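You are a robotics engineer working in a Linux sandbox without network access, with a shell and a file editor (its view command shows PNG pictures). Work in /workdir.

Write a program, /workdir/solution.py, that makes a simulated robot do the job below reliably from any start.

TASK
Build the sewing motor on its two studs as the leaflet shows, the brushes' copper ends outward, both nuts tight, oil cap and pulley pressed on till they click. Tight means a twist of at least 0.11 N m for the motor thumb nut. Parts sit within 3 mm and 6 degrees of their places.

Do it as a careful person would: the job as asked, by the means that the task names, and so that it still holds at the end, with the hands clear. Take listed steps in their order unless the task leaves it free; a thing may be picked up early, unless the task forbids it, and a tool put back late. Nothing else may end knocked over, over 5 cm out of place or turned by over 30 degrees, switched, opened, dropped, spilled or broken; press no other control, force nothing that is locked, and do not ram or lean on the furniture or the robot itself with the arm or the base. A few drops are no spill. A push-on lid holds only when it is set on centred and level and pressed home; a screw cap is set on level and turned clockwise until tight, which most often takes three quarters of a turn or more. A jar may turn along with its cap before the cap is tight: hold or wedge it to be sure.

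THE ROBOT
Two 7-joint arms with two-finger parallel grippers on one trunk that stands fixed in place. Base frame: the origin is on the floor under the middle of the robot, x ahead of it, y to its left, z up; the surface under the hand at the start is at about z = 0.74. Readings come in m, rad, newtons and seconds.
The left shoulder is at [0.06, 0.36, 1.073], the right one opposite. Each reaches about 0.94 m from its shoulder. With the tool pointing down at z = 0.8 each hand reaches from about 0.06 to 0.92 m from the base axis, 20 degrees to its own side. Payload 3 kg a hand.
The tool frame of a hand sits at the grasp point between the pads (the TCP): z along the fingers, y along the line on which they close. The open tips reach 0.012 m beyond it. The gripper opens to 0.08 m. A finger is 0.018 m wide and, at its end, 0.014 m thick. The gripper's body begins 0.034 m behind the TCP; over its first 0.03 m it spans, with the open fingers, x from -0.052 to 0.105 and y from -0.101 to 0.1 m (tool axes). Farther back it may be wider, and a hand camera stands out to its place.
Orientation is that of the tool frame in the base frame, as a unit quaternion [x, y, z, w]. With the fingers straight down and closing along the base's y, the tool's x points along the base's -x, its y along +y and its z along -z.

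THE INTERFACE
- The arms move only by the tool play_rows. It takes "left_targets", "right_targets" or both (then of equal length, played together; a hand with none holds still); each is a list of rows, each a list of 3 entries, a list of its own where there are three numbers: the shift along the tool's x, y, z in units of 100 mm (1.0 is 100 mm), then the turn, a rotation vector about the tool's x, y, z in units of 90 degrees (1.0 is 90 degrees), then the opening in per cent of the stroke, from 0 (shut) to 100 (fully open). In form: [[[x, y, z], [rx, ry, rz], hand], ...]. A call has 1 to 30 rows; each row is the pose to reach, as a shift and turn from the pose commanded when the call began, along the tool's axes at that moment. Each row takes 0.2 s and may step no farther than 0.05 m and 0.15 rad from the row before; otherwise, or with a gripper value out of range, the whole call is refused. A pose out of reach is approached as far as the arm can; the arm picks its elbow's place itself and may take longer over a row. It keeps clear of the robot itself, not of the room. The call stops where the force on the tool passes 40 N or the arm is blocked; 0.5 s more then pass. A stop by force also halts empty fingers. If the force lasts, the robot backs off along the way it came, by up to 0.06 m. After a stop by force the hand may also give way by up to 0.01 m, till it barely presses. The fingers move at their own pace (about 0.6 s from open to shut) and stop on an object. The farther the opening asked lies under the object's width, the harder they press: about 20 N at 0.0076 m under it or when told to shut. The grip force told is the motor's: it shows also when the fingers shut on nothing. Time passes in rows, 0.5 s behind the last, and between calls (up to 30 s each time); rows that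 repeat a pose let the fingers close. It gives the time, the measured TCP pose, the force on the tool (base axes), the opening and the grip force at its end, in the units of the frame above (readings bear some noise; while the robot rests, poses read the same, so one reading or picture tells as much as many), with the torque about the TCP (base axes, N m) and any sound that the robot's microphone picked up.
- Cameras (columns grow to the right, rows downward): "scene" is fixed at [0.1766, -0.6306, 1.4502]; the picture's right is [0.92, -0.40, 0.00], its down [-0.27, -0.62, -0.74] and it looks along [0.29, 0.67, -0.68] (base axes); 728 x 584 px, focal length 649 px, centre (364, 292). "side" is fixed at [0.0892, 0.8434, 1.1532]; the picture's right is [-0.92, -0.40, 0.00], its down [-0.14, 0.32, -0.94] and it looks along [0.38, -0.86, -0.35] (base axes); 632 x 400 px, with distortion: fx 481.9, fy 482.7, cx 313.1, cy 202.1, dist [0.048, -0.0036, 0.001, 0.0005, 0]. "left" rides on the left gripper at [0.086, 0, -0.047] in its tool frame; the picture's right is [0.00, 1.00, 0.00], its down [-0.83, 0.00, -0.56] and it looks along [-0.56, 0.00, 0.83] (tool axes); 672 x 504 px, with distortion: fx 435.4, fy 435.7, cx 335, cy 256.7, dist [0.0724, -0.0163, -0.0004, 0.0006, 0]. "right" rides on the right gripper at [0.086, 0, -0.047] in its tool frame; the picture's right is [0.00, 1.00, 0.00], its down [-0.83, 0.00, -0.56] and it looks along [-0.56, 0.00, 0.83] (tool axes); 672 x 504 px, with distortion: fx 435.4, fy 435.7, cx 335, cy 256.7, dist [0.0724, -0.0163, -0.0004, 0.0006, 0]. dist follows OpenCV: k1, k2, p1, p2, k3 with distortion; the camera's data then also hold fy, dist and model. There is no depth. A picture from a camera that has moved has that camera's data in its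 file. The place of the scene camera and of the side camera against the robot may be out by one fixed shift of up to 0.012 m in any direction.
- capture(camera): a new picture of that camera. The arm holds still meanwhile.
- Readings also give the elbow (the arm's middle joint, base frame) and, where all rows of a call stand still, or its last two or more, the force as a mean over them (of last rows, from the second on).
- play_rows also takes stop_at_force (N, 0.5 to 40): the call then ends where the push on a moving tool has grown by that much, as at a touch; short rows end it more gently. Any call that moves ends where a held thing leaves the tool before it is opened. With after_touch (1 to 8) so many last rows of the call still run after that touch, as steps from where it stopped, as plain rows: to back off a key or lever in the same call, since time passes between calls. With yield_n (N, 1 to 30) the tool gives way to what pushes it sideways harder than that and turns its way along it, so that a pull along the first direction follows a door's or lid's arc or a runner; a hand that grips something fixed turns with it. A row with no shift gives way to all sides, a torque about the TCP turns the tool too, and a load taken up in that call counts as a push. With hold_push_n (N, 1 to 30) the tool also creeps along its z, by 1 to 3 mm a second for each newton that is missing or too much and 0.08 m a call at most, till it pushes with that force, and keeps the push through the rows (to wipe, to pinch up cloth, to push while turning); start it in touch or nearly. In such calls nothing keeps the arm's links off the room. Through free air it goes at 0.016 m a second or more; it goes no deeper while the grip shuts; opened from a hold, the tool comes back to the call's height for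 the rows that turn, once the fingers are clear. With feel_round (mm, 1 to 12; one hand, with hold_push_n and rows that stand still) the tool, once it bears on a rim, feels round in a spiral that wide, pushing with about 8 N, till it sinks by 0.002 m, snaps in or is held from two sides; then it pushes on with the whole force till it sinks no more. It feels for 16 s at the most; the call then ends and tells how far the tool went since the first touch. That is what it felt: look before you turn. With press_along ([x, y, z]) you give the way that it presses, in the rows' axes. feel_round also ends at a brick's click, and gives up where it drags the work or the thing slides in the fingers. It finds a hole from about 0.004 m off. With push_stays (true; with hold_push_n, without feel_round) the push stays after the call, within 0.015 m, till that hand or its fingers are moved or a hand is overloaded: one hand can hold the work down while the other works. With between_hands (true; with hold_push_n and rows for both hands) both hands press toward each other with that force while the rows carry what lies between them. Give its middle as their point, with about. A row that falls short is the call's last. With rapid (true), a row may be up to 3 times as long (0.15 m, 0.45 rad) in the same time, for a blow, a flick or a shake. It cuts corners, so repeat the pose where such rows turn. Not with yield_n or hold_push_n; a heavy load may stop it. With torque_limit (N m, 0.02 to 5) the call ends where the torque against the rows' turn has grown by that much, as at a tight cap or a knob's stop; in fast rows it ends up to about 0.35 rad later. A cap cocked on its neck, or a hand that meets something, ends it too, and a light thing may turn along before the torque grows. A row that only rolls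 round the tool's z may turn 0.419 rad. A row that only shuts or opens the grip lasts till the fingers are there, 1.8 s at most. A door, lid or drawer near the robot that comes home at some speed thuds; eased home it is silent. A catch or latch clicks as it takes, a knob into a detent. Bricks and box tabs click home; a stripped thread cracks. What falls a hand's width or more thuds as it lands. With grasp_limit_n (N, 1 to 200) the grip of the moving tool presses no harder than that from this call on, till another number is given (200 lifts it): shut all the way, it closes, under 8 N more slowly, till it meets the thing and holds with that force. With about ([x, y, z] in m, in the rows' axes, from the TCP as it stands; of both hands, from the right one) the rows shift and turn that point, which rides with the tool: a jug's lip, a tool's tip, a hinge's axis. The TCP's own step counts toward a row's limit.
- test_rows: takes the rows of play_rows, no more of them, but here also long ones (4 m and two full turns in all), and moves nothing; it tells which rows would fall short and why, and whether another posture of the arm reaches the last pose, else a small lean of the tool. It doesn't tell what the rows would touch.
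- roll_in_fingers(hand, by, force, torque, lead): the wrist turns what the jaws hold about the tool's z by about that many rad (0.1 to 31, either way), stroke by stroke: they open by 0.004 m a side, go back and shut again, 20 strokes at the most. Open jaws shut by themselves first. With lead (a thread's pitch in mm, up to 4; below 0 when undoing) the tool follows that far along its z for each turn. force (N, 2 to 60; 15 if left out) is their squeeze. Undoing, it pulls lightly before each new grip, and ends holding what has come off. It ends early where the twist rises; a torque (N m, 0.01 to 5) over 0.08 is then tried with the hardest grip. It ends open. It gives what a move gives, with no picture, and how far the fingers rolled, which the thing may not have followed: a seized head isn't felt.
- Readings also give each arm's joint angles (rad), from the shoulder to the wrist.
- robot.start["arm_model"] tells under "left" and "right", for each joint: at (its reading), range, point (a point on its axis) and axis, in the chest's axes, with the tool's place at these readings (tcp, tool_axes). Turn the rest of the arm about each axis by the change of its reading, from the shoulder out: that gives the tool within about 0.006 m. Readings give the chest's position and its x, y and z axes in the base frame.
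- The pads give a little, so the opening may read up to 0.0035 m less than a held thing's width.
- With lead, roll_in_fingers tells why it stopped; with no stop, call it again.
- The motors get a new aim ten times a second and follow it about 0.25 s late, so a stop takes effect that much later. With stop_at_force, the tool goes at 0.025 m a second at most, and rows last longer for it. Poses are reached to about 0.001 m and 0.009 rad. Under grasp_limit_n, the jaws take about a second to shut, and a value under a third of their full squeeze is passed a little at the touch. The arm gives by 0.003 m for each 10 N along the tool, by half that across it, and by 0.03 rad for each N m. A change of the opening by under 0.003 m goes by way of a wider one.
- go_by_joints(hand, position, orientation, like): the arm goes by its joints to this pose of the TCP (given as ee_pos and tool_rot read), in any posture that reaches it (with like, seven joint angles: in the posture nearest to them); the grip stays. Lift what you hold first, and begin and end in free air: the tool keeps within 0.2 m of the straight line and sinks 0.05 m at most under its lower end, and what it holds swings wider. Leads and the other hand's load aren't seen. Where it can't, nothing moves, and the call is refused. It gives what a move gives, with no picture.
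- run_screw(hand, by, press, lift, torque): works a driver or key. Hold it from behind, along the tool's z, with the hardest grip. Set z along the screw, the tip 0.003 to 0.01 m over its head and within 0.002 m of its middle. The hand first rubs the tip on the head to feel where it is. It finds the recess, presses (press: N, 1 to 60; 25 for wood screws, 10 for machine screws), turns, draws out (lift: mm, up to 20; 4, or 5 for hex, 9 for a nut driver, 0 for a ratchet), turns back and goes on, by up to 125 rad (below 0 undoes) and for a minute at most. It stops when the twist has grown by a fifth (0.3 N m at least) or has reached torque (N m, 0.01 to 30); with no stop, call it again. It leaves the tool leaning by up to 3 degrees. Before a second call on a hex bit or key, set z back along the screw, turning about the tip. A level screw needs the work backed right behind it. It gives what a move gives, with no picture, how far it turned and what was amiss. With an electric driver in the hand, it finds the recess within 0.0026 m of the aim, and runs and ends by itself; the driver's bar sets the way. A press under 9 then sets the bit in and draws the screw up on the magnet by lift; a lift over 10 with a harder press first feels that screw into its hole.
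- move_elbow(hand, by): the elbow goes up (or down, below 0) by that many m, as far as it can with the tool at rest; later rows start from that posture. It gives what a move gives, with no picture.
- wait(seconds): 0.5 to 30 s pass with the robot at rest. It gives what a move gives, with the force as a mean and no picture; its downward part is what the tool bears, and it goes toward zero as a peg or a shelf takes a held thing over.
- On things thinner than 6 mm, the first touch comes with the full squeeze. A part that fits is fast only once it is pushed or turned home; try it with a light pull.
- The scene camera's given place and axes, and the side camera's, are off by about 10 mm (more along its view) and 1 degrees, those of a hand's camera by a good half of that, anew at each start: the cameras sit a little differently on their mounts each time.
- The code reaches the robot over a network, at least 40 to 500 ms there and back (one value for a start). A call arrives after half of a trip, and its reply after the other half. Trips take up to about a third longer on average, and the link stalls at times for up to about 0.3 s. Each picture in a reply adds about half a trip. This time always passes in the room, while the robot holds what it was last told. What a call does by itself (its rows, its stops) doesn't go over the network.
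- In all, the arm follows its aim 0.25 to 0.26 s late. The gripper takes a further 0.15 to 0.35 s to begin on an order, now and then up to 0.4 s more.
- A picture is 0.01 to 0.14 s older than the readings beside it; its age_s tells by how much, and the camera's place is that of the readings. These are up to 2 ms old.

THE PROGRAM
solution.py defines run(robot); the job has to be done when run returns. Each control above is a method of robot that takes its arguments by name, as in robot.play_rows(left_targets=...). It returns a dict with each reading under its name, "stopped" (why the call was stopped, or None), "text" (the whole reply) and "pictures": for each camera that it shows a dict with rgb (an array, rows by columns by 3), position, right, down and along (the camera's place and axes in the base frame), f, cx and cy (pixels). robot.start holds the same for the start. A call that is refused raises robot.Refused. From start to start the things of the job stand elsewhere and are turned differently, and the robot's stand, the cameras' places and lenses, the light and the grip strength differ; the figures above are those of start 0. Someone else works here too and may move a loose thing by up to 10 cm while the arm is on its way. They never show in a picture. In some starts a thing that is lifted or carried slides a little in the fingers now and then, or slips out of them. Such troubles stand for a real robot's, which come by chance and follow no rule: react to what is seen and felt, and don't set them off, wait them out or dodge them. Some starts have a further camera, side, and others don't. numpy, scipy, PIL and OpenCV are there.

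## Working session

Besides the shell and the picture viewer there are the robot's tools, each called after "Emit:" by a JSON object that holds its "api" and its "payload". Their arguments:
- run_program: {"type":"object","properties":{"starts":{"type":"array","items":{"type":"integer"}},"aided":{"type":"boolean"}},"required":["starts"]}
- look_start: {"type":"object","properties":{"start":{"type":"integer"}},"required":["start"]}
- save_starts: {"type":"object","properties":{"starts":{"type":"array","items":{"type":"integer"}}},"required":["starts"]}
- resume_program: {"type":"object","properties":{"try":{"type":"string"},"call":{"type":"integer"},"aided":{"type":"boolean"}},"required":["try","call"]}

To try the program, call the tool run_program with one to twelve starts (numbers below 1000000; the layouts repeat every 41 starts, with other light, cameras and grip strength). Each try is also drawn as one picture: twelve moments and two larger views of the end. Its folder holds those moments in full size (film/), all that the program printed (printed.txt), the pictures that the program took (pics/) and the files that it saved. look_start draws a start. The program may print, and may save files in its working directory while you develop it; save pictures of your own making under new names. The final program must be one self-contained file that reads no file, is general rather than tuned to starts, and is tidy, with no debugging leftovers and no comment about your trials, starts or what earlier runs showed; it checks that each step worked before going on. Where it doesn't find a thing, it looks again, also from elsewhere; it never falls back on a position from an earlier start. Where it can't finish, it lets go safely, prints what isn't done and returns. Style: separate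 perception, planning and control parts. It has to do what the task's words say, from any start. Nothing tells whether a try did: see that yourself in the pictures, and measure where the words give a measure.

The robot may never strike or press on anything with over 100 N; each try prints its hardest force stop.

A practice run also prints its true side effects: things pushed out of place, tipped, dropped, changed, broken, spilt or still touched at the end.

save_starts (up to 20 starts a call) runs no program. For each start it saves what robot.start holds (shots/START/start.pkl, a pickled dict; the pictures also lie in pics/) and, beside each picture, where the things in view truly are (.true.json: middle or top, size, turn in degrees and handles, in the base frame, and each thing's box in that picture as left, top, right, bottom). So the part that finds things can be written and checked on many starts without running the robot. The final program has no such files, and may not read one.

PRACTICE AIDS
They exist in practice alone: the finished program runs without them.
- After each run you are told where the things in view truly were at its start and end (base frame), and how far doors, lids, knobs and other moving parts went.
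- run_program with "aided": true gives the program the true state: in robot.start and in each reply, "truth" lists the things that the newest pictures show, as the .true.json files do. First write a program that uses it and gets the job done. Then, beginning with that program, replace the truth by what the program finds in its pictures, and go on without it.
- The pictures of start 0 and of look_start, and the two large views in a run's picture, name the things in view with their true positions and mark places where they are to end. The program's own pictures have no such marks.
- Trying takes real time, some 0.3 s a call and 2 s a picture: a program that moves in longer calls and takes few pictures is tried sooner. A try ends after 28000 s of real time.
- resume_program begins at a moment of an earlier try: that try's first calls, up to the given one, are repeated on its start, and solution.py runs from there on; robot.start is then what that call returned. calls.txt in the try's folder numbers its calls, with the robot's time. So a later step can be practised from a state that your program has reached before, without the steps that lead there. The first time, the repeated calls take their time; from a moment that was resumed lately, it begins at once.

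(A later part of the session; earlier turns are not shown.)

View /tmp/m.png

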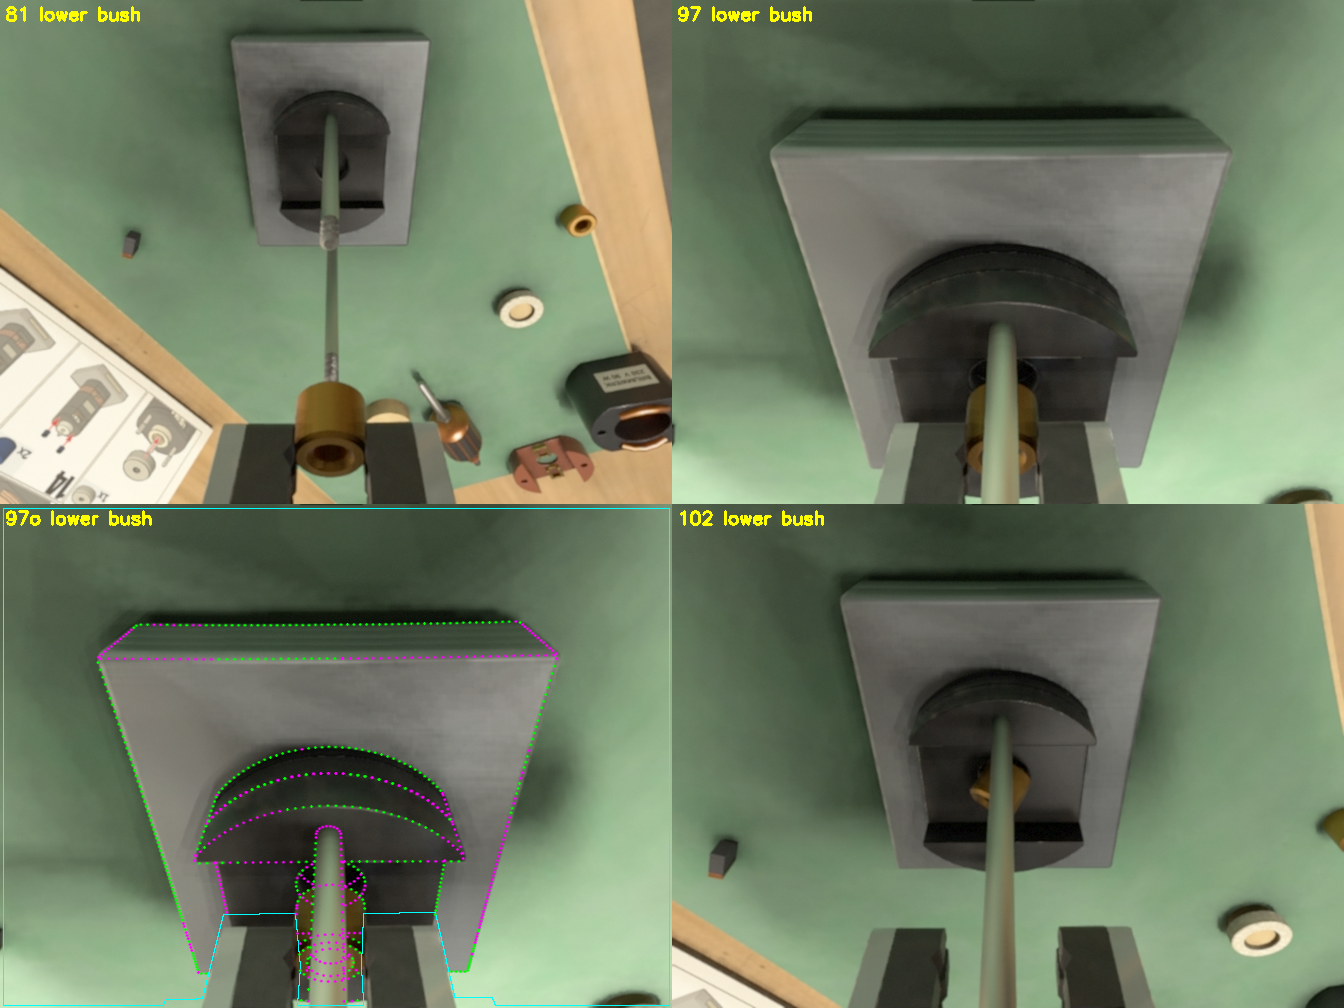

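```bash
cd /workdir; ls; wc -l src/* dev/hooks.py; cat /tmp/r12.txt 2>/dev/null | tail -60; ps aux | grep python | head
```

```text
dev
pics
runs
shots
solution.py
src
start0
    29 src/a_head.py
   252 src/b_geom.py
   217 src/c_kit.py
   206 src/d_view.py
   113 src/e1_calib.py
   239 src/e2_find.py
   139 src/e3_track.py
    99 src/f_kin.py
   121 src/g_room.py
    98 src/h_route.py
   318 src/i_grip.py
   161 src/k_arm.py
   114 src/m_bench.py
   246 src/n_job.py
    92 dev/hooks.py
  2444 total
41 8s [armature r t90 l-20>70 d0 c4]
42 16s [brush r t0 l0>0 d0 c1] [armature r t90 l-29>61 d0 c3] [nut r t180 l39>-30 d111 c8] [nut l t90 l-29>47 d14 c7]
43 11s [brush l t0 l-0>0 d0 c0] [armature r t90 l-29>61 d0 c4]
44 14s (first brush c1.8 o5) SHAFT[armature r t90 l47>-43 d0 c9] SKEW[nut r t0 l0>-0 d0 c4]
45 18s [brush l t0 l15>15 d0 c2] [armature r t90 l-29>61 d0 c3] [bush l t90 l47>-29 d14 c7] [nut l t180 l47>-29 d104 c7] [nut r t90 l-29>47 d14 c7] [pulley l t180 l47>-29 d104 c5] [pulley r t90 l47>-29 d14 c6]
46 20s [plate r t16 l0>-14 d0 c1] (first brush c2.3 o5) [armature l t90 l0>-0 d90 c0] [armature l t90 l-29>61 d0 c4] [nut r t180 l47>-29 d104 c7] [nut l t90 l-29>47 d14 c7]
47 12s [armature l t90 l-29>61 d0 c3] [nut l t180 l47>-29 d104 c7] [nut r t90 l47>-29 d14 c7]
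48 15s SHAFT[armature r t90 l47>-43 d0 c9] [nut r t0 l-20>-20 d0 c2] [nut r t180 l47>-29 d104 c7] [nut l t90 l-29>47 d14 c7]
49 10s [brush r t0 l0>-0 d0 c2] [armature l t90 l-12>78 d0 c5]
50 9s [brush r t0 l15>15 d0 c3] [armature l t90 l-29>61 d0 c5]
51 9s [plate r t0 l-0>0 d0 c0] [armature r t90 l-29>61 d0 c4]
52 15s [plate r t0 l-0>0 d0 c0] [brush l t0 l-0>0 d0 c1] (second brush c2.0 o5) [stack r t0 l-12>-12 d0 c1] [armature l t90 l-29>61 d0 c4] [shield r t13 l0>9 d0 c1]
53 9s [armature l t90 l-20>70 d0 c5]
54 7s SHAFT[armature l t90 l47>-43 d0 c12]
55 10s [brush l t180 l47>-22 d111 c8] [brush r t90 l-29>40 d21 c9] [armature r t90 l-20>70 d0 c4]
56 14s [brush r t0 l-0>-0 d0 c1] SKEW[armature l t90 l-14>-14 d90 c3] [armature r t90 l-29>61 d0 c3]
57 10s [armature r t90 l-20>70 d0 c4]
58 8s [brush l t0 l0>0 d0 c1] [armature r t90 l-29>61 d0 c4] [pulley l t90 l-29>47 d14 c5]
59 10s MISSING second brush [armature r t90 l-29>61 d0 c3] MISSING pulley
60 15s [brush r t0 l-0>0 d0 c1] [brush r t90 l-0>-0 d90 c4] [brush r t90 l47>-29 d14 c8] (field stack c2.3 o5) [armature r t90 l-20>70 d0 c4] [pulley l t90 l-29>47 d14 c5]
61 9s MISSING second brush [armature l t90 l-29>61 d0 c4]
62 12s [brush r t0 l-20>-20 d0 c1] [armature r t90 l-29>61 d0 c3] [bush l t90 l47>-29 d14 c7]
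63 14s [brush r t180 l47>-22 d111 c8] [brush l t90 l47>-29 d14 c8] [stack l t0 l-0>0 d0 c0] SHAFT[armature r t90 l-12>78 d0 c10]
64 12s [plate l t0 l0>0 d0 c0] [armature l t90 l-12>78 d0 c4]
65 11s [armature r t90 l-29>61 d0 c3]
66 8s [plate l t0 l0>0 d0 c0] [armature l t90 l-20>70 d0 c4]
67 10s [armature l t90 l-29>61 d0 c4]
68 10s [brush l t0 l0>0 d0 c0] [armature l t90 l-29>61 d0 c6]
69 8s MISSING second brush [armature l t90 l-29>61 d0 c4]
70 17s [bush r t0 l-12>-12 d0 c2] [brush l t0 l-0>-0 d0 c1] [armature l t90 l-20>70 d0 c6]
71 9s [armature l t90 l-20>70 d0 c4]
72 11s [plate l t0 l0>-0 d0 c0] [armature l t90 l-12>78 d0 c4] **oil cap: no way to take the oil cap
73 25s [brush r t0 l-12>-12 d0 c1] [brush l t0 l15>15 d0 c1] SHAFT[armature l t90 l47>-43 d0 c12] [shield l t0 l-0>0 d0 c0] [nut r t180 l-0>0 d180 c2] [nut r t180 l47>-29 d104 c7] [nut l t90 l-29>47 d14 c7]
74 14s [brush l t0 l-12>-12 d0 c2] [armature l t90 l-20>70 d0 c4] SKEW[nut r t0 l0>-0 d0 c5]
75 9s [brush l t0 l-12>-12 d0 c1] [armature l t90 l-29>61 d0 c4] [shield r t13 l0>13 d0 c0]
76 10s [plate r t0 l-0>0 d0 c0] [brush r t0 l-0>-0 d0 c0] [armature l t90 l-29>61 d0 c4]
77 12s [plate r t0 l-20>-20 d0 c1] [brush l t0 l0>-0 d0 c2] SKEW[brush l t0 l-14>-14 d0 c2] [armature r t90 l-29>61 d0 c4]
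78 9s [brush r t0 l0>0 d0 c1] [armature l t90 l-29>61 d0 c5]
79 11s [brush l t0 l-0>-0 d0 c4] [armature l t90 l-12>78 d0 c4]
80 18s [plate r t20 l0>18 d0 c1] [brush r t0 l-0>0 d0 c2] [armature l t90 l39>39 d90 c3] [armature l t90 l-12>78 d0 c6] [cap r t0 l30>30 d0 c4]
agent     5864  0.0  0.0   4320  2668 ?        S    01:02   0:00 grep python
```

```bash
cd /workdir; cat src/a_head.py src/b_geom.py src/c_kit.py
```

```text
"""Builds the sewing motor on its two studs, in the order of the leaflet.

Sections: geometry (frames and part shapes), perception (pictures, finding and measuring parts),
planning (reach and clearance), control (arm moves) and the job itself.
Lengths are in metres; the part drawings are in millimetres.
"""
import copy
import functools
import heapq
import itertools

import cv2
import numpy as np
from scipy import ndimage, optimize
from scipy.spatial.transform import Rotation

MM = 0.001
DEG = np.pi / 180
TABLE_Z = 0.740
BOARD_Z = 0.752
X, Y, Z = np.eye(3)


class Trouble(Exception):
    """A step went wrong in a way that a new attempt may cure."""


class MotorMoved(Trouble):
    """The motor isn't at its known place."""


# ======================================================================================
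# Geometry: frames
# ======================================================================================

def unit(v):
    v = np.asarray(v, float)
    return v / np.maximum(np.linalg.norm(v, axis=-1, keepdims=True), 1e-12)


def turn(vector):
    return Rotation.from_rotvec(vector).as_matrix()


def turn_vector(R):
    return Rotation.from_matrix(R).as_rotvec()


def frame(p=(0, 0, 0), R=None):
    T = np.eye(4)
    T[:3, 3] = p
    if R is not None:
        T[:3, :3] = R
    return T


def upright(p, yaw=0.0):
    return frame(p, turn(Z * yaw))


def inverse(T):
    return frame(-T[:3, :3].T @ T[:3, 3], T[:3, :3].T)


def apply(T, points):
    return np.asarray(points) @ T[:3, :3].T + T[:3, 3]


def shifted(T, by):
    return frame(T[:3, 3] + by, T[:3, :3])


def nudged(T, step):
    """T after a shift step[:3] and a turn step[3:] about its own origin, both in the outer axes."""
    return frame(T[:3, 3] + step[:3], turn(step[3:]) @ T[:3, :3])


def gap_between(A, B):
    """Distance and angle between two frames."""
    return (np.linalg.norm(A[:3, 3] - B[:3, 3]), np.linalg.norm(turn_vector(A[:3, :3].T @ B[:3, :3])))


def yaw_of(T):
    return np.arctan2(T[1, 0], T[0, 0])


def tilt_of(T):
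    return np.arccos(np.clip(T[2, 2], -1, 1))


def wrap(angle, period=2 * np.pi):
    return (angle + period / 2) % period - period / 2


def swing(a, b):
    """The smallest turn that takes direction a to direction b."""
    a, b = unit(a), unit(b)
    axis = np.cross(a, b)
    if np.linalg.norm(axis) < 1e-9 and a @ b < 0:
        return turn(np.pi * unit(np.cross(a, X if abs(a[0]) < 0.9 else Y)))
    return turn(unit(axis) * np.arctan2(np.linalg.norm(axis), a @ b))


def in_polygon(polygon, x, y):
    inside = np.zeros(np.shape(x), bool)
    for (x0, y0), (x1, y1) in zip(polygon, np.roll(polygon, -1, axis=0)):
        if y0 != y1:
            inside ^= ((y0 > y) != (y1 > y)) & (x < x0 + (y - y0) * (x1 - x0) / (y1 - y0))
    return inside


# ======================================================================================
# Geometry: solids, drawn in millimetres
# ======================================================================================

def line_edge(a, b, pitch=1.5):
    """Points along a straight edge, each with its direction (n x 6)."""
    a, b = np.array(a, float), np.array(b, float)
    n = max(2, int(np.linalg.norm(b - a) / pitch))
    return np.c_[a + np.outer((np.arange(n) + 0.5) / n, b - a), np.tile(unit(b - a), (n, 1))]


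def ring_edge(radius, z, at=(0, 0), pitch=1.5):
    n = max(20, int(2 * np.pi * radius / pitch))
    a = (np.arange(n) + 0.5) * 2 * np.pi / n
    return np.c_[at[0] + radius * np.cos(a), at[1] + radius * np.sin(a), np.full(n, z), -np.sin(a), np.cos(a), 0 * a]


def limb_edges(a, b, at, eye):
    """The two outlines, seen from eye, of the cone between the profile points a and b (radius, z)."""
    (r0, z0), (r1, z1) = a, b
    if abs(z1 - z0) < 2:
        return []
    d = eye[:2] - at
    cosine = (r0 + (r1 - r0) * (eye[2] - z0) / (z1 - z0)) / max(np.linalg.norm(d), 1e-9)
    if abs(cosine) >= 1:
        return []
    angles = np.arctan2(d[1], d[0]) + np.arccos(cosine) * np.array([1, -1])
    return [line_edge([at[0] + r0 * np.cos(t), at[1] + r0 * np.sin(t), z0],
                      [at[0] + r1 * np.cos(t), at[1] + r1 * np.sin(t), z1]) for t in angles]


class Lathe:
    """A closed profile of (radius, z) points turned about a vertical axis; a third entry marks a smooth corner."""

    plain = False

    def __init__(self, profile, at=(0, 0)):
        self.profile = np.array([p[:2] for p in profile], float)
        self.at = np.array(at, float)
        self.rings = [ring_edge(p[0], p[1], at) for p in profile if len(p) == 2 and p[0] > 0]

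    def edges(self, eye):
        out = list(self.rings)
        for a, b in zip(self.profile, self.profile[1:]):
            if b[1] > a[1] and max(a[0], b[0]) > 0:
                out += limb_edges(a, b, self.at, eye)
        return out

    def inside(self, P):
        return in_polygon(self.profile, np.hypot(P[:, 0] - self.at[0], P[:, 1] - self.at[1]), P[:, 2])


class Block:
    """A box, with its corners cut off by a round wall if radius is given, and with bores (x, y, radius, depth).

    A plain one only fills space and shows no edges.
    """

    def __init__(self, x, y, z, radius=None, bores=(), plain=False):
        self.x, self.y, self.z, self.radius, self.bores, self.plain = x, y, z, radius, bores, plain
        edges = []
        for h in z:
            edges += [line_edge([x[0], v, h], [x[1], v, h]) for v in y]
            edges += [line_edge([u, y[0], h], [u, y[1], h]) for u in x]
        corners = list(itertools.product(x, y))
        if radius:
            edges += [ring_edge(radius, h) for h in z]
            corners += [(s * np.sqrt(radius ** 2 - v * v), v) for v in y for s in (1, -1) if abs(v) < radius]
            corners += [(u, s * np.sqrt(radius ** 2 - u * u)) for u in x for s in (1, -1) if abs(u) < radius]
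        edges += [line_edge([u, v, z[0]], [u, v, z[1]]) for u, v in corners]
        for u, v, r, depth in bores:
            edges += [ring_edge(r, z[1], (u, v)), ring_edge(r, z[1] - depth, (u, v))]
        self.fixed = self.within_outline(np.vstack(edges))

    def within_outline(self, E):
        return E[self.in_outline(E, 0.01)]

    def in_outline(self, P, margin=0.0):
        ok = np.ones(len(P), bool)
        for k, (low, high) in enumerate((self.x, self.y, self.z)):
            ok &= (P[:, k] > low - margin) & (P[:, k] < high + margin)
        if self.radius:
            ok &= np.hypot(P[:, 0], P[:, 1]) < self.radius + margin
        return ok

    def edges(self, eye):
        limbs = limb_edges((self.radius, self.z[0]), (self.radius, self.z[1]), np.zeros(2), eye) if self.radius else []
        return [self.fixed] + [self.within_outline(E) for E in limbs]

    def inside(self, P):
        ok = self.in_outline(P)
        for u, v, r, depth in self.bores:
            ok &= (np.hypot(P[:, 0] - u, P[:, 1] - v) > r) | (P[:, 2] < self.z[1] - depth)
        return ok


class Prism:
    """A closed profile of (y, z) points drawn out from -half to half along x."""

    plain = False

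    def __init__(self, profile, half):
        self.profile, self.half = np.array(profile, float), half
        self.fixed = [line_edge([-half, *a], [half, *a]) for a in profile]
        self.fixed += [line_edge([x, *a], [x, *b]) for a, b in zip(profile, profile[1:] + profile[:1]) for x in (half, -half)]

    def edges(self, eye):
        return self.fixed

    def inside(self, P):
        return (np.abs(P[:, 0]) < self.half) & in_polygon(self.profile, P[:, 1], P[:, 2])


class Shape:
    """A part: solids in its own frame. It tells which of its edges a camera sees."""

    SIGHT_STEPS = np.r_[0.4, 0.8, np.cumsum(np.linspace(0.6, 3.5, 64)) + 0.8]

    def __init__(self, *solids):
        self.solids = solids
        self.points = np.vstack([E[:, :3] for s in solids for E in s.edges(np.array([0, 0, 1e6]))]) * MM
        self.low, self.high = self.points.min(0), self.points.max(0)
        self.middle = (self.low + self.high) / 2
        self.radius = np.linalg.norm(self.points - self.middle, axis=1).max()
        self.volume = np.prod(self.high - self.low)
        self._sketches = {}

    def skin(self):
        """Points spread over the surface, some 3 mm apart."""
        axes = [np.arange(low + 0.3 * MM, high, 3 * MM) for low, high in zip(self.low, self.high)]
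        grid = np.stack(np.meshgrid(*axes, indexing="ij"), -1)
        solid = self.inside(grid.reshape(-1, 3)).reshape(grid.shape[:3])
        return np.vstack([self.points[::2], grid[solid & ~ndimage.binary_erosion(solid)]])

    def core(self):
        """Some points that lie well within the outline, from whichever side it is seen."""
        points = self.middle + 0.85 * (self.skin - self.middle)
        return points[np.linspace(0, len(points) - 1, 80).astype(int)]

    def inside(self, points):
        near = np.flatnonzero(np.all((points > self.low) & (points < self.high), axis=1))
        out = np.zeros(len(points), bool)
        P = points[near] / MM
        for solid in self.solids:
            out[near] |= solid.inside(P)
        return out

    def hides(self, points, eye):
        """For each point, whether this shape stands between it and the eye (own frame)."""
        ways = unit(eye - points)
        skip = np.maximum(0, np.sum((self.middle - points) * ways, axis=1) - self.radius)
        steps = skip[:, None] + self.SIGHT_STEPS[self.SIGHT_STEPS * MM < 2 * self.radius] * MM
        probes = points[:, None] + steps[..., None] * ways[:, None]
        return self.inside(probes.reshape(-1, 3)).reshape(steps.shape).any(axis=1)

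    def seen_edges(self, eye):
        E = np.vstack([E for solid in self.solids if not solid.plain for E in solid.edges(eye / MM)])
        E[:, :3] *= MM
        return E[~self.hides(E[:, :3], eye)]

    def sketch(self, eye):
        """Some of the edges seen from about where eye is; cheap enough to try many poses."""
        way = np.round(6 * unit(eye - self.middle))
        key = tuple(way)
        if key not in self._sketches:
            edges = self.seen_edges(self.middle + 0.3 * unit(way + 0.01))
            self._sketches[key] = edges[np.linspace(0, len(edges) - 1, min(len(edges), 140)).astype(int)]
        return self._sketches[key]


# ======================================================================================
# The hand, the bench and the parts
# ======================================================================================

FULL_OPENING, FINGER_TIP = 0.08, 0.012
BOARD_HALF = np.array([0.153, 0.399])
BOARD_GREEN = np.array([88, 120, 95])
LEAFLET_HALF, LEAFLET_LEAN, LEAFLET_TOP = 0.2125, 22 * DEG, 1.02
BIN_FRONT, BIN_SIDE, BIN_TOP = 0.075, 0.405, 0.8005
TABLE_FRONT = -0.2
STUD = 26.5
STUD_TOP = BOARD_Z + 0.146
LOWEST_BETWEEN_STUDS = BOARD_Z + 0.0585
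STROKE = 100 * DEG
STAND_DEPTH = 12 * MM

# Each colour is a line between two tints (log red / green, log blue / green), from shade to shine.
PALETTE = {"board": [(-0.33, -0.24), (-0.26, -0.18)], "table": [(0.17, -0.25), (0.27, -0.36)],
           "dark": [(0.02, 0.02), (-0.12, -0.08)], "steel": [(0.02, 0.02), (-0.14, -0.1)],
           "cream": [(0, -0.03), (0.05, -0.16)], "brass": [(0.02, -0.3), (0.5, -1.15)],
           "resin": [(0.15, -0.03), (0.6, -0.28)], "copper": [(0.36, -0.36), (0.65, -0.85)],
           "red": [(0.55, -0.05), (1, -0.1)], "blue": [(-0.14, 0.22), (-0.35, 0.55)]}


def hand_boxes(opening, load=None):
    """The hand and its load (points) as boxes in the tool frame (n x 2 x 3); the first three are a finger, and y counts both ways."""
    if load is not None:
        return np.vstack([hand_boxes(opening), [[load.min(0) * [1, 0, 1], [load[:, 0].max(), np.abs(load[:, 1]).max(), load[:, 2].max()]]]])
    h = opening / 2 / MM
    return MM * np.array([[(-9.5, h, -5), (9.5, h + 14.5, 12.2)],
                          [(-10.5, h, -14), (10.5, h + 20.5, -5)],
                          [(-12, h, -34), (12, h + 26, -14)],
                          [(-23, 0, -90), (23, 104, -32)],
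                          [(-55, 0, -85), (-23, 19, -42)],
                          [(78, 0, -95), (108, 17, -50)],
                          [(60, 0, -95), (114, 17, -60)],
                          [(23, 0, -105), (60, 9, -74)],
                          [(-39, 0, -110), (39, 39, -86)],
                          [(-52, 0, -200), (52, 52, -104)]])


def box_corners(boxes):
    picks = np.array(list(itertools.product((0, 1), repeat=3)))
    corners = np.where(picks, boxes[:, None, 1], boxes[:, None, 0]).reshape(-1, 3)
    return np.vstack([corners, corners * [1, -1, 1]])


def housing(z, x=(-35, 35), bores=(), inset=0.0):
    """A slice of the motor's outline: a disc with two flats."""
    return Block(x, (inset - 26.9, 26.9 - inset), z, 33.9 - inset, bores)


def cheeks(z, gap, hole=None):
    return [housing(z, sorted((s * gap, s * 35)), [(s * STUD, 0, hole, z[1] - z[0])] if hole else []) for s in (1, -1)]


def bores(middle, depth):
    return [(0, 0, middle, depth), (STUD, 0, 3.15, depth), (-STUD, 0, 3.15, depth)]


def tube(outer, inner, height):
    return Lathe([(inner, 0), (outer, 0), (outer, height), (inner, height)])


def brush_holder(s):
    return ([Block(sorted((t * 3.8, t * 5.8)), sorted((s * 9.8, s * 27)), (2.7, 6.7)) for t in (1, -1)]
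            + [Block((-3.8, 3.8), sorted((s * 25.3, s * 27)), (2.7, 6.7)),
               Block((-3.8, 3.8), sorted((s * 9.8, s * 11.2)), (2.7, 5.2))])


def coil(s):
    return [Block(sorted((t * 8, t * 14)), sorted((s * 16, s * 22)), (41.5, 47.5), plain=True) for t in (1, -1)] + [
        Block((-8, 8), sorted((s * 19.5, s * 24.5)), (41.5, 47.5), plain=True)]


UP, DOWN = np.eye(3), turn(Y * np.pi)
ON_X, ON_X_TOO, ON_Y = turn(Y * np.pi / 2), turn(Y * -np.pi / 2), turn(X * -np.pi / 2)


class Kind:
    """A sort of part: its shape and colours, the ways it may lie, and the turn after which it looks the same."""

    def __init__(self, name, solids, colours, rests=(UP,), period=0.0):
        self.name, self.shape, self.colours, self.rests, self.period = name, Shape(*solids), colours, rests, period


BASE = Kind("motor base", [Block((-54.3, 54.3), (-44.3, 44.3), (0.3, 21.6)), housing((21.6, 31.6), bores=[(0, 0, 8.5, 6.1)]),
                           *cheeks((31.6, 41.8), 19.2),
                           *[Lathe([(0, 41.8), (2.4, 41.8), (2.4, 144.8, 0), (1.6, 146), (0, 146)], (x, 0))
                             for x in (STUD, -STUD)]], ["dark", "steel"], period=np.pi)
BUSH = Kind("bearing bush", [Lathe([(3.4, 0), (7.95, 0, 0), (7.95, 0.5), (7.95, 12.9), (7, 14), (4.85, 14), (3.9, 11.8)])],
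            ["brass"], (UP, DOWN, ON_X))
WICK = Kind("oil wick", [tube(14, 8.5, 6.8)], ["cream"])
PLATE = Kind("brush plate", [housing((0, 2.7), bores=[(0, 0, 9.4, 2.7)]), *cheeks((2.7, 15.9), 19.1, 3),
                             *brush_holder(1), *brush_holder(-1)], ["resin", "brass"], (UP, DOWN), np.pi)
BRUSH = Kind("carbon brush", [Block((-2.9, 2.9), (5.2, 7.9), (0, 11.8)),
                              Prism([(5.2, 0), (5.2, 11.8), (-7.8, 11.8), (-7.8, 3.3), (-5.3, 3.3), (-5.3, 0)], 2.9)],
             ["dark", "copper"], (UP, ON_X, ON_X_TOO, DOWN), 2 * np.pi)
COPPER_END = MM * np.array([(x, 6.55, z) for x in (-1.5, 0, 1.5) for z in (-0.1, 11.9)]
                           + [(x, 6.55, z) for x in (-3, 3) for z in (4, 6, 8, 10)])
FIELD = Kind("field stack", [housing((0, 41.5), bores=bores(18.3, 41.5)), *coil(1), *coil(-1)], ["dark", "copper"],
             (UP, ON_Y), np.pi)
ARMATURE = Kind("armature", [Lathe([(0, 0), (1.9, 0), (3.1, 1.5, 0), (3.1, 12), (5.2, 12), (7.8, 18.9), (7.8, 30), (15.4, 34, 0),
                                    (16.9, 38), (16.9, 67), (13.3, 73.2, 0), (5.4, 75), (5.4, 78), (3.1, 78), (3.1, 120.5, 0),
                                    (1.9, 122), (0, 122)])], ["dark", "steel", "copper"], (ON_X,))
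FAN = Kind("fan", [Lathe([(3.4, 0), (19.8, 0, 0), (19.8, 0.9), (6.45, 0.9, 0), (6.45, 8.5), (3.4, 8.5)])], ["cream"], (UP, DOWN))
WASHER = Kind("thrust washer", [tube(7.95, 3.4, 3.5)], ["red"])
SHIELD = Kind("upper shield", [housing((19.2, 24.6), bores=bores(8.7, 5.4), inset=0.3), *cheeks((0, 19.2), 20.8)], ["dark"],
              (UP, DOWN), np.pi)
CAP = Kind("oil cap", [Lathe([(15.4, 0), (16.9, 0), (16.9, 7.5), (16, 10), (4, 10), (4, 8.5), (15.4, 8.5)])], ["steel"], (UP, DOWN))
SLEEVE = Kind("stud sleeve", [tube(5.85, 2.85, 9.9)], ["blue"], (UP, ON_X))
NUT = Kind("thumb nut", [Lathe([(2.75, 0), (5.35, 0), (5.35, 4.9), (8.9, 4.9), (8.9, 12.8), (7.9, 13.9), (2.75, 13.9)])],
           ["brass"], (UP, DOWN, ON_X))
PULLEY = Kind("pulley", [Lathe([(0, 11, 0), (3.2, 11, 0), (3.2, 1.2), (4.3, 0), (10.95, 0), (10.95, 2), (6.85, 5), (6.85, 7.1, 0),
                                (10.95, 10), (10.95, 14.2), (9.5, 15.8), (0, 15.8)])], ["steel"], (UP, DOWN, ON_X))
STAND = Kind("armature stand", [Lathe([(3.8, 0), (20, 0), (20, 14), (3.8, 14)])], ["table"])
EMPTY_PEG = Kind("empty peg", [Lathe([(0, 0), (12, 0), (12, 9), (3, 9), (3, 20), (0, 20)])], ["table"])

# What sits on the board's own pegs: where, and how high its underside is (board frame, mm).
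PEGS = [(FAN, (-15, -125, 6)), (WASHER, (-15, -195, 9)), (WICK, (-95, 186, 6)), (WICK, (-95, -186, 6)),
        (SLEEVE, (-95, -250, 4)), (SLEEVE, (-95, -310, 4)), (STAND, (40, 255, 0))]
LOOSE = [FIELD, PLATE, SHIELD, ARMATURE, CAP, PULLEY, NUT, NUT, BUSH, BUSH, BRUSH, BRUSH]


def look_alikes(kind):
    return next((group for group in ([BUSH, NUT], [CAP, PULLEY]) if kind in group), [kind])


class Part:
    """One thing of a kind, with its pose in the base frame."""

    def __init__(self, kind, pose, on_peg=False):
        self.kind, self.shape, self.pose, self.on_peg = kind, kind.shape, pose, on_peg
        self.merit = 0.0

    @property
    def middle(self):
        return apply(self.pose, self.shape.middle)

    @property
    def top(self):
        return apply(self.pose, self.shape.points)[:, 2].max()

    @property
    def footprint(self):
        """How far it reaches from its middle, seen from above."""
        return np.linalg.norm((apply(self.pose, self.shape.points) - self.middle)[:, :2], axis=1).max()


def turned_like(part, pose):
    """A part's pose, turned about its own axis as near to the given one as its symmetry allows."""
    change, period = yaw_of(inverse(part.pose) @ pose), part.kind.period
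    return part.pose @ upright((0, 0, 0), np.round(change / period) * period if period else change)


class Step:
    """One part of the leaflet, with heights in millimetres over the board.

    seat is where its underside belongs, and entry how high that is when it begins to slip over or into something.
    The fingertips hold it tips over its underside, and lead ahead of the tool's middle, which keeps the hand off the studs.
    """

    def __init__(self, name, kind, seat, entry, tips, yaw=0, lead=0, width=0, play=0.6):
        self.name, self.kind, self.seat, self.entry = name, kind, upright(np.array(seat) * MM, yaw * DEG), BOARD_Z + entry * MM
        self.tips, self.lead, self.width, self.play = tips * MM, lead * MM, width * MM, play * MM
        self.over_shaft = entry > 148


STEPS = [Step("lower bush", BUSH, (0, 0, 25), 31.6, 9.5, lead=0.7, play=0.25),
         Step("lower wick", WICK, (0, 0, 31.6), 39, 2.3, lead=0.7),
         Step("brush plate", PLATE, (0, 0, 42), 146, 1.2, lead=0.7),
         Step("first brush", BRUSH, (0, 17, 44.8), 48.7, 5.5, lead=0.7, play=0.3),
         Step("second brush", BRUSH, (0, -17, 44.8), 48.7, 5.5, yaw=180, lead=0.7, play=0.3),
         Step("field stack", FIELD, (0, 0, 58), 146, 22, lead=0.7),
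         Step("armature", ARMATURE, (0, 0, 27), 100, 99, width=6.2),
         Step("fan", FAN, (0, 0, 104.8), 149, 0.5),
         Step("thrust washer", WASHER, (0, 0, 113.6), 149, 0.3),
         Step("upper shield", SHIELD, (0, 0, 100), 146, 13),
         Step("upper bush", BUSH, (0, 0, 118.5), 149, 8),
         Step("upper wick", WICK, (0, 0, 125), 132.5, 1.2),
         Step("oil cap", CAP, (0, 0, 125), 149, 2.5),
         Step("first sleeve", SLEEVE, (STUD, 0, 125), 146, 3),
         Step("second sleeve", SLEEVE, (-STUD, 0, 125), 146, 3),
         Step("first nut", NUT, (STUD, 0, 135), 146, 5),
         Step("second nut", NUT, (-STUD, 0, 135), 146, 5),
         Step("pulley", PULLEY, (0, 0, 137), 149, 6)]


class Motor:
    """The base and what has been fitted on it."""

    def __init__(self, base):
        self.base, self.parts = base, [base]

    def last(self, kind):
        return [part for part in self.parts if part.kind is kind][-1]

    def seat(self, step):
        return self.base.pose @ step.seat

    def way_in(self, step):
        """The seat, moved to where the part stands that guides this one in."""
        seat = self.seat(step)
        if step.kind is BRUSH:
            return self.last(PLATE).pose @ frame(Z * (BOARD_Z - self.last(PLATE).pose[2, 3])) @ step.seat
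        if step.kind is WICK:
            seat[:2, 3] = self.last(BUSH).middle[:2]
        if step.over_shaft:
            seat[:2, 3] = apply(self.last(ARMATURE).pose, Z * ARMATURE.shape.high[2])[:2]
        return seat

    def move_to(self, pose):
        change = pose @ inverse(self.base.pose)
        for part in self.parts:
            part.pose = change @ part.pose
```

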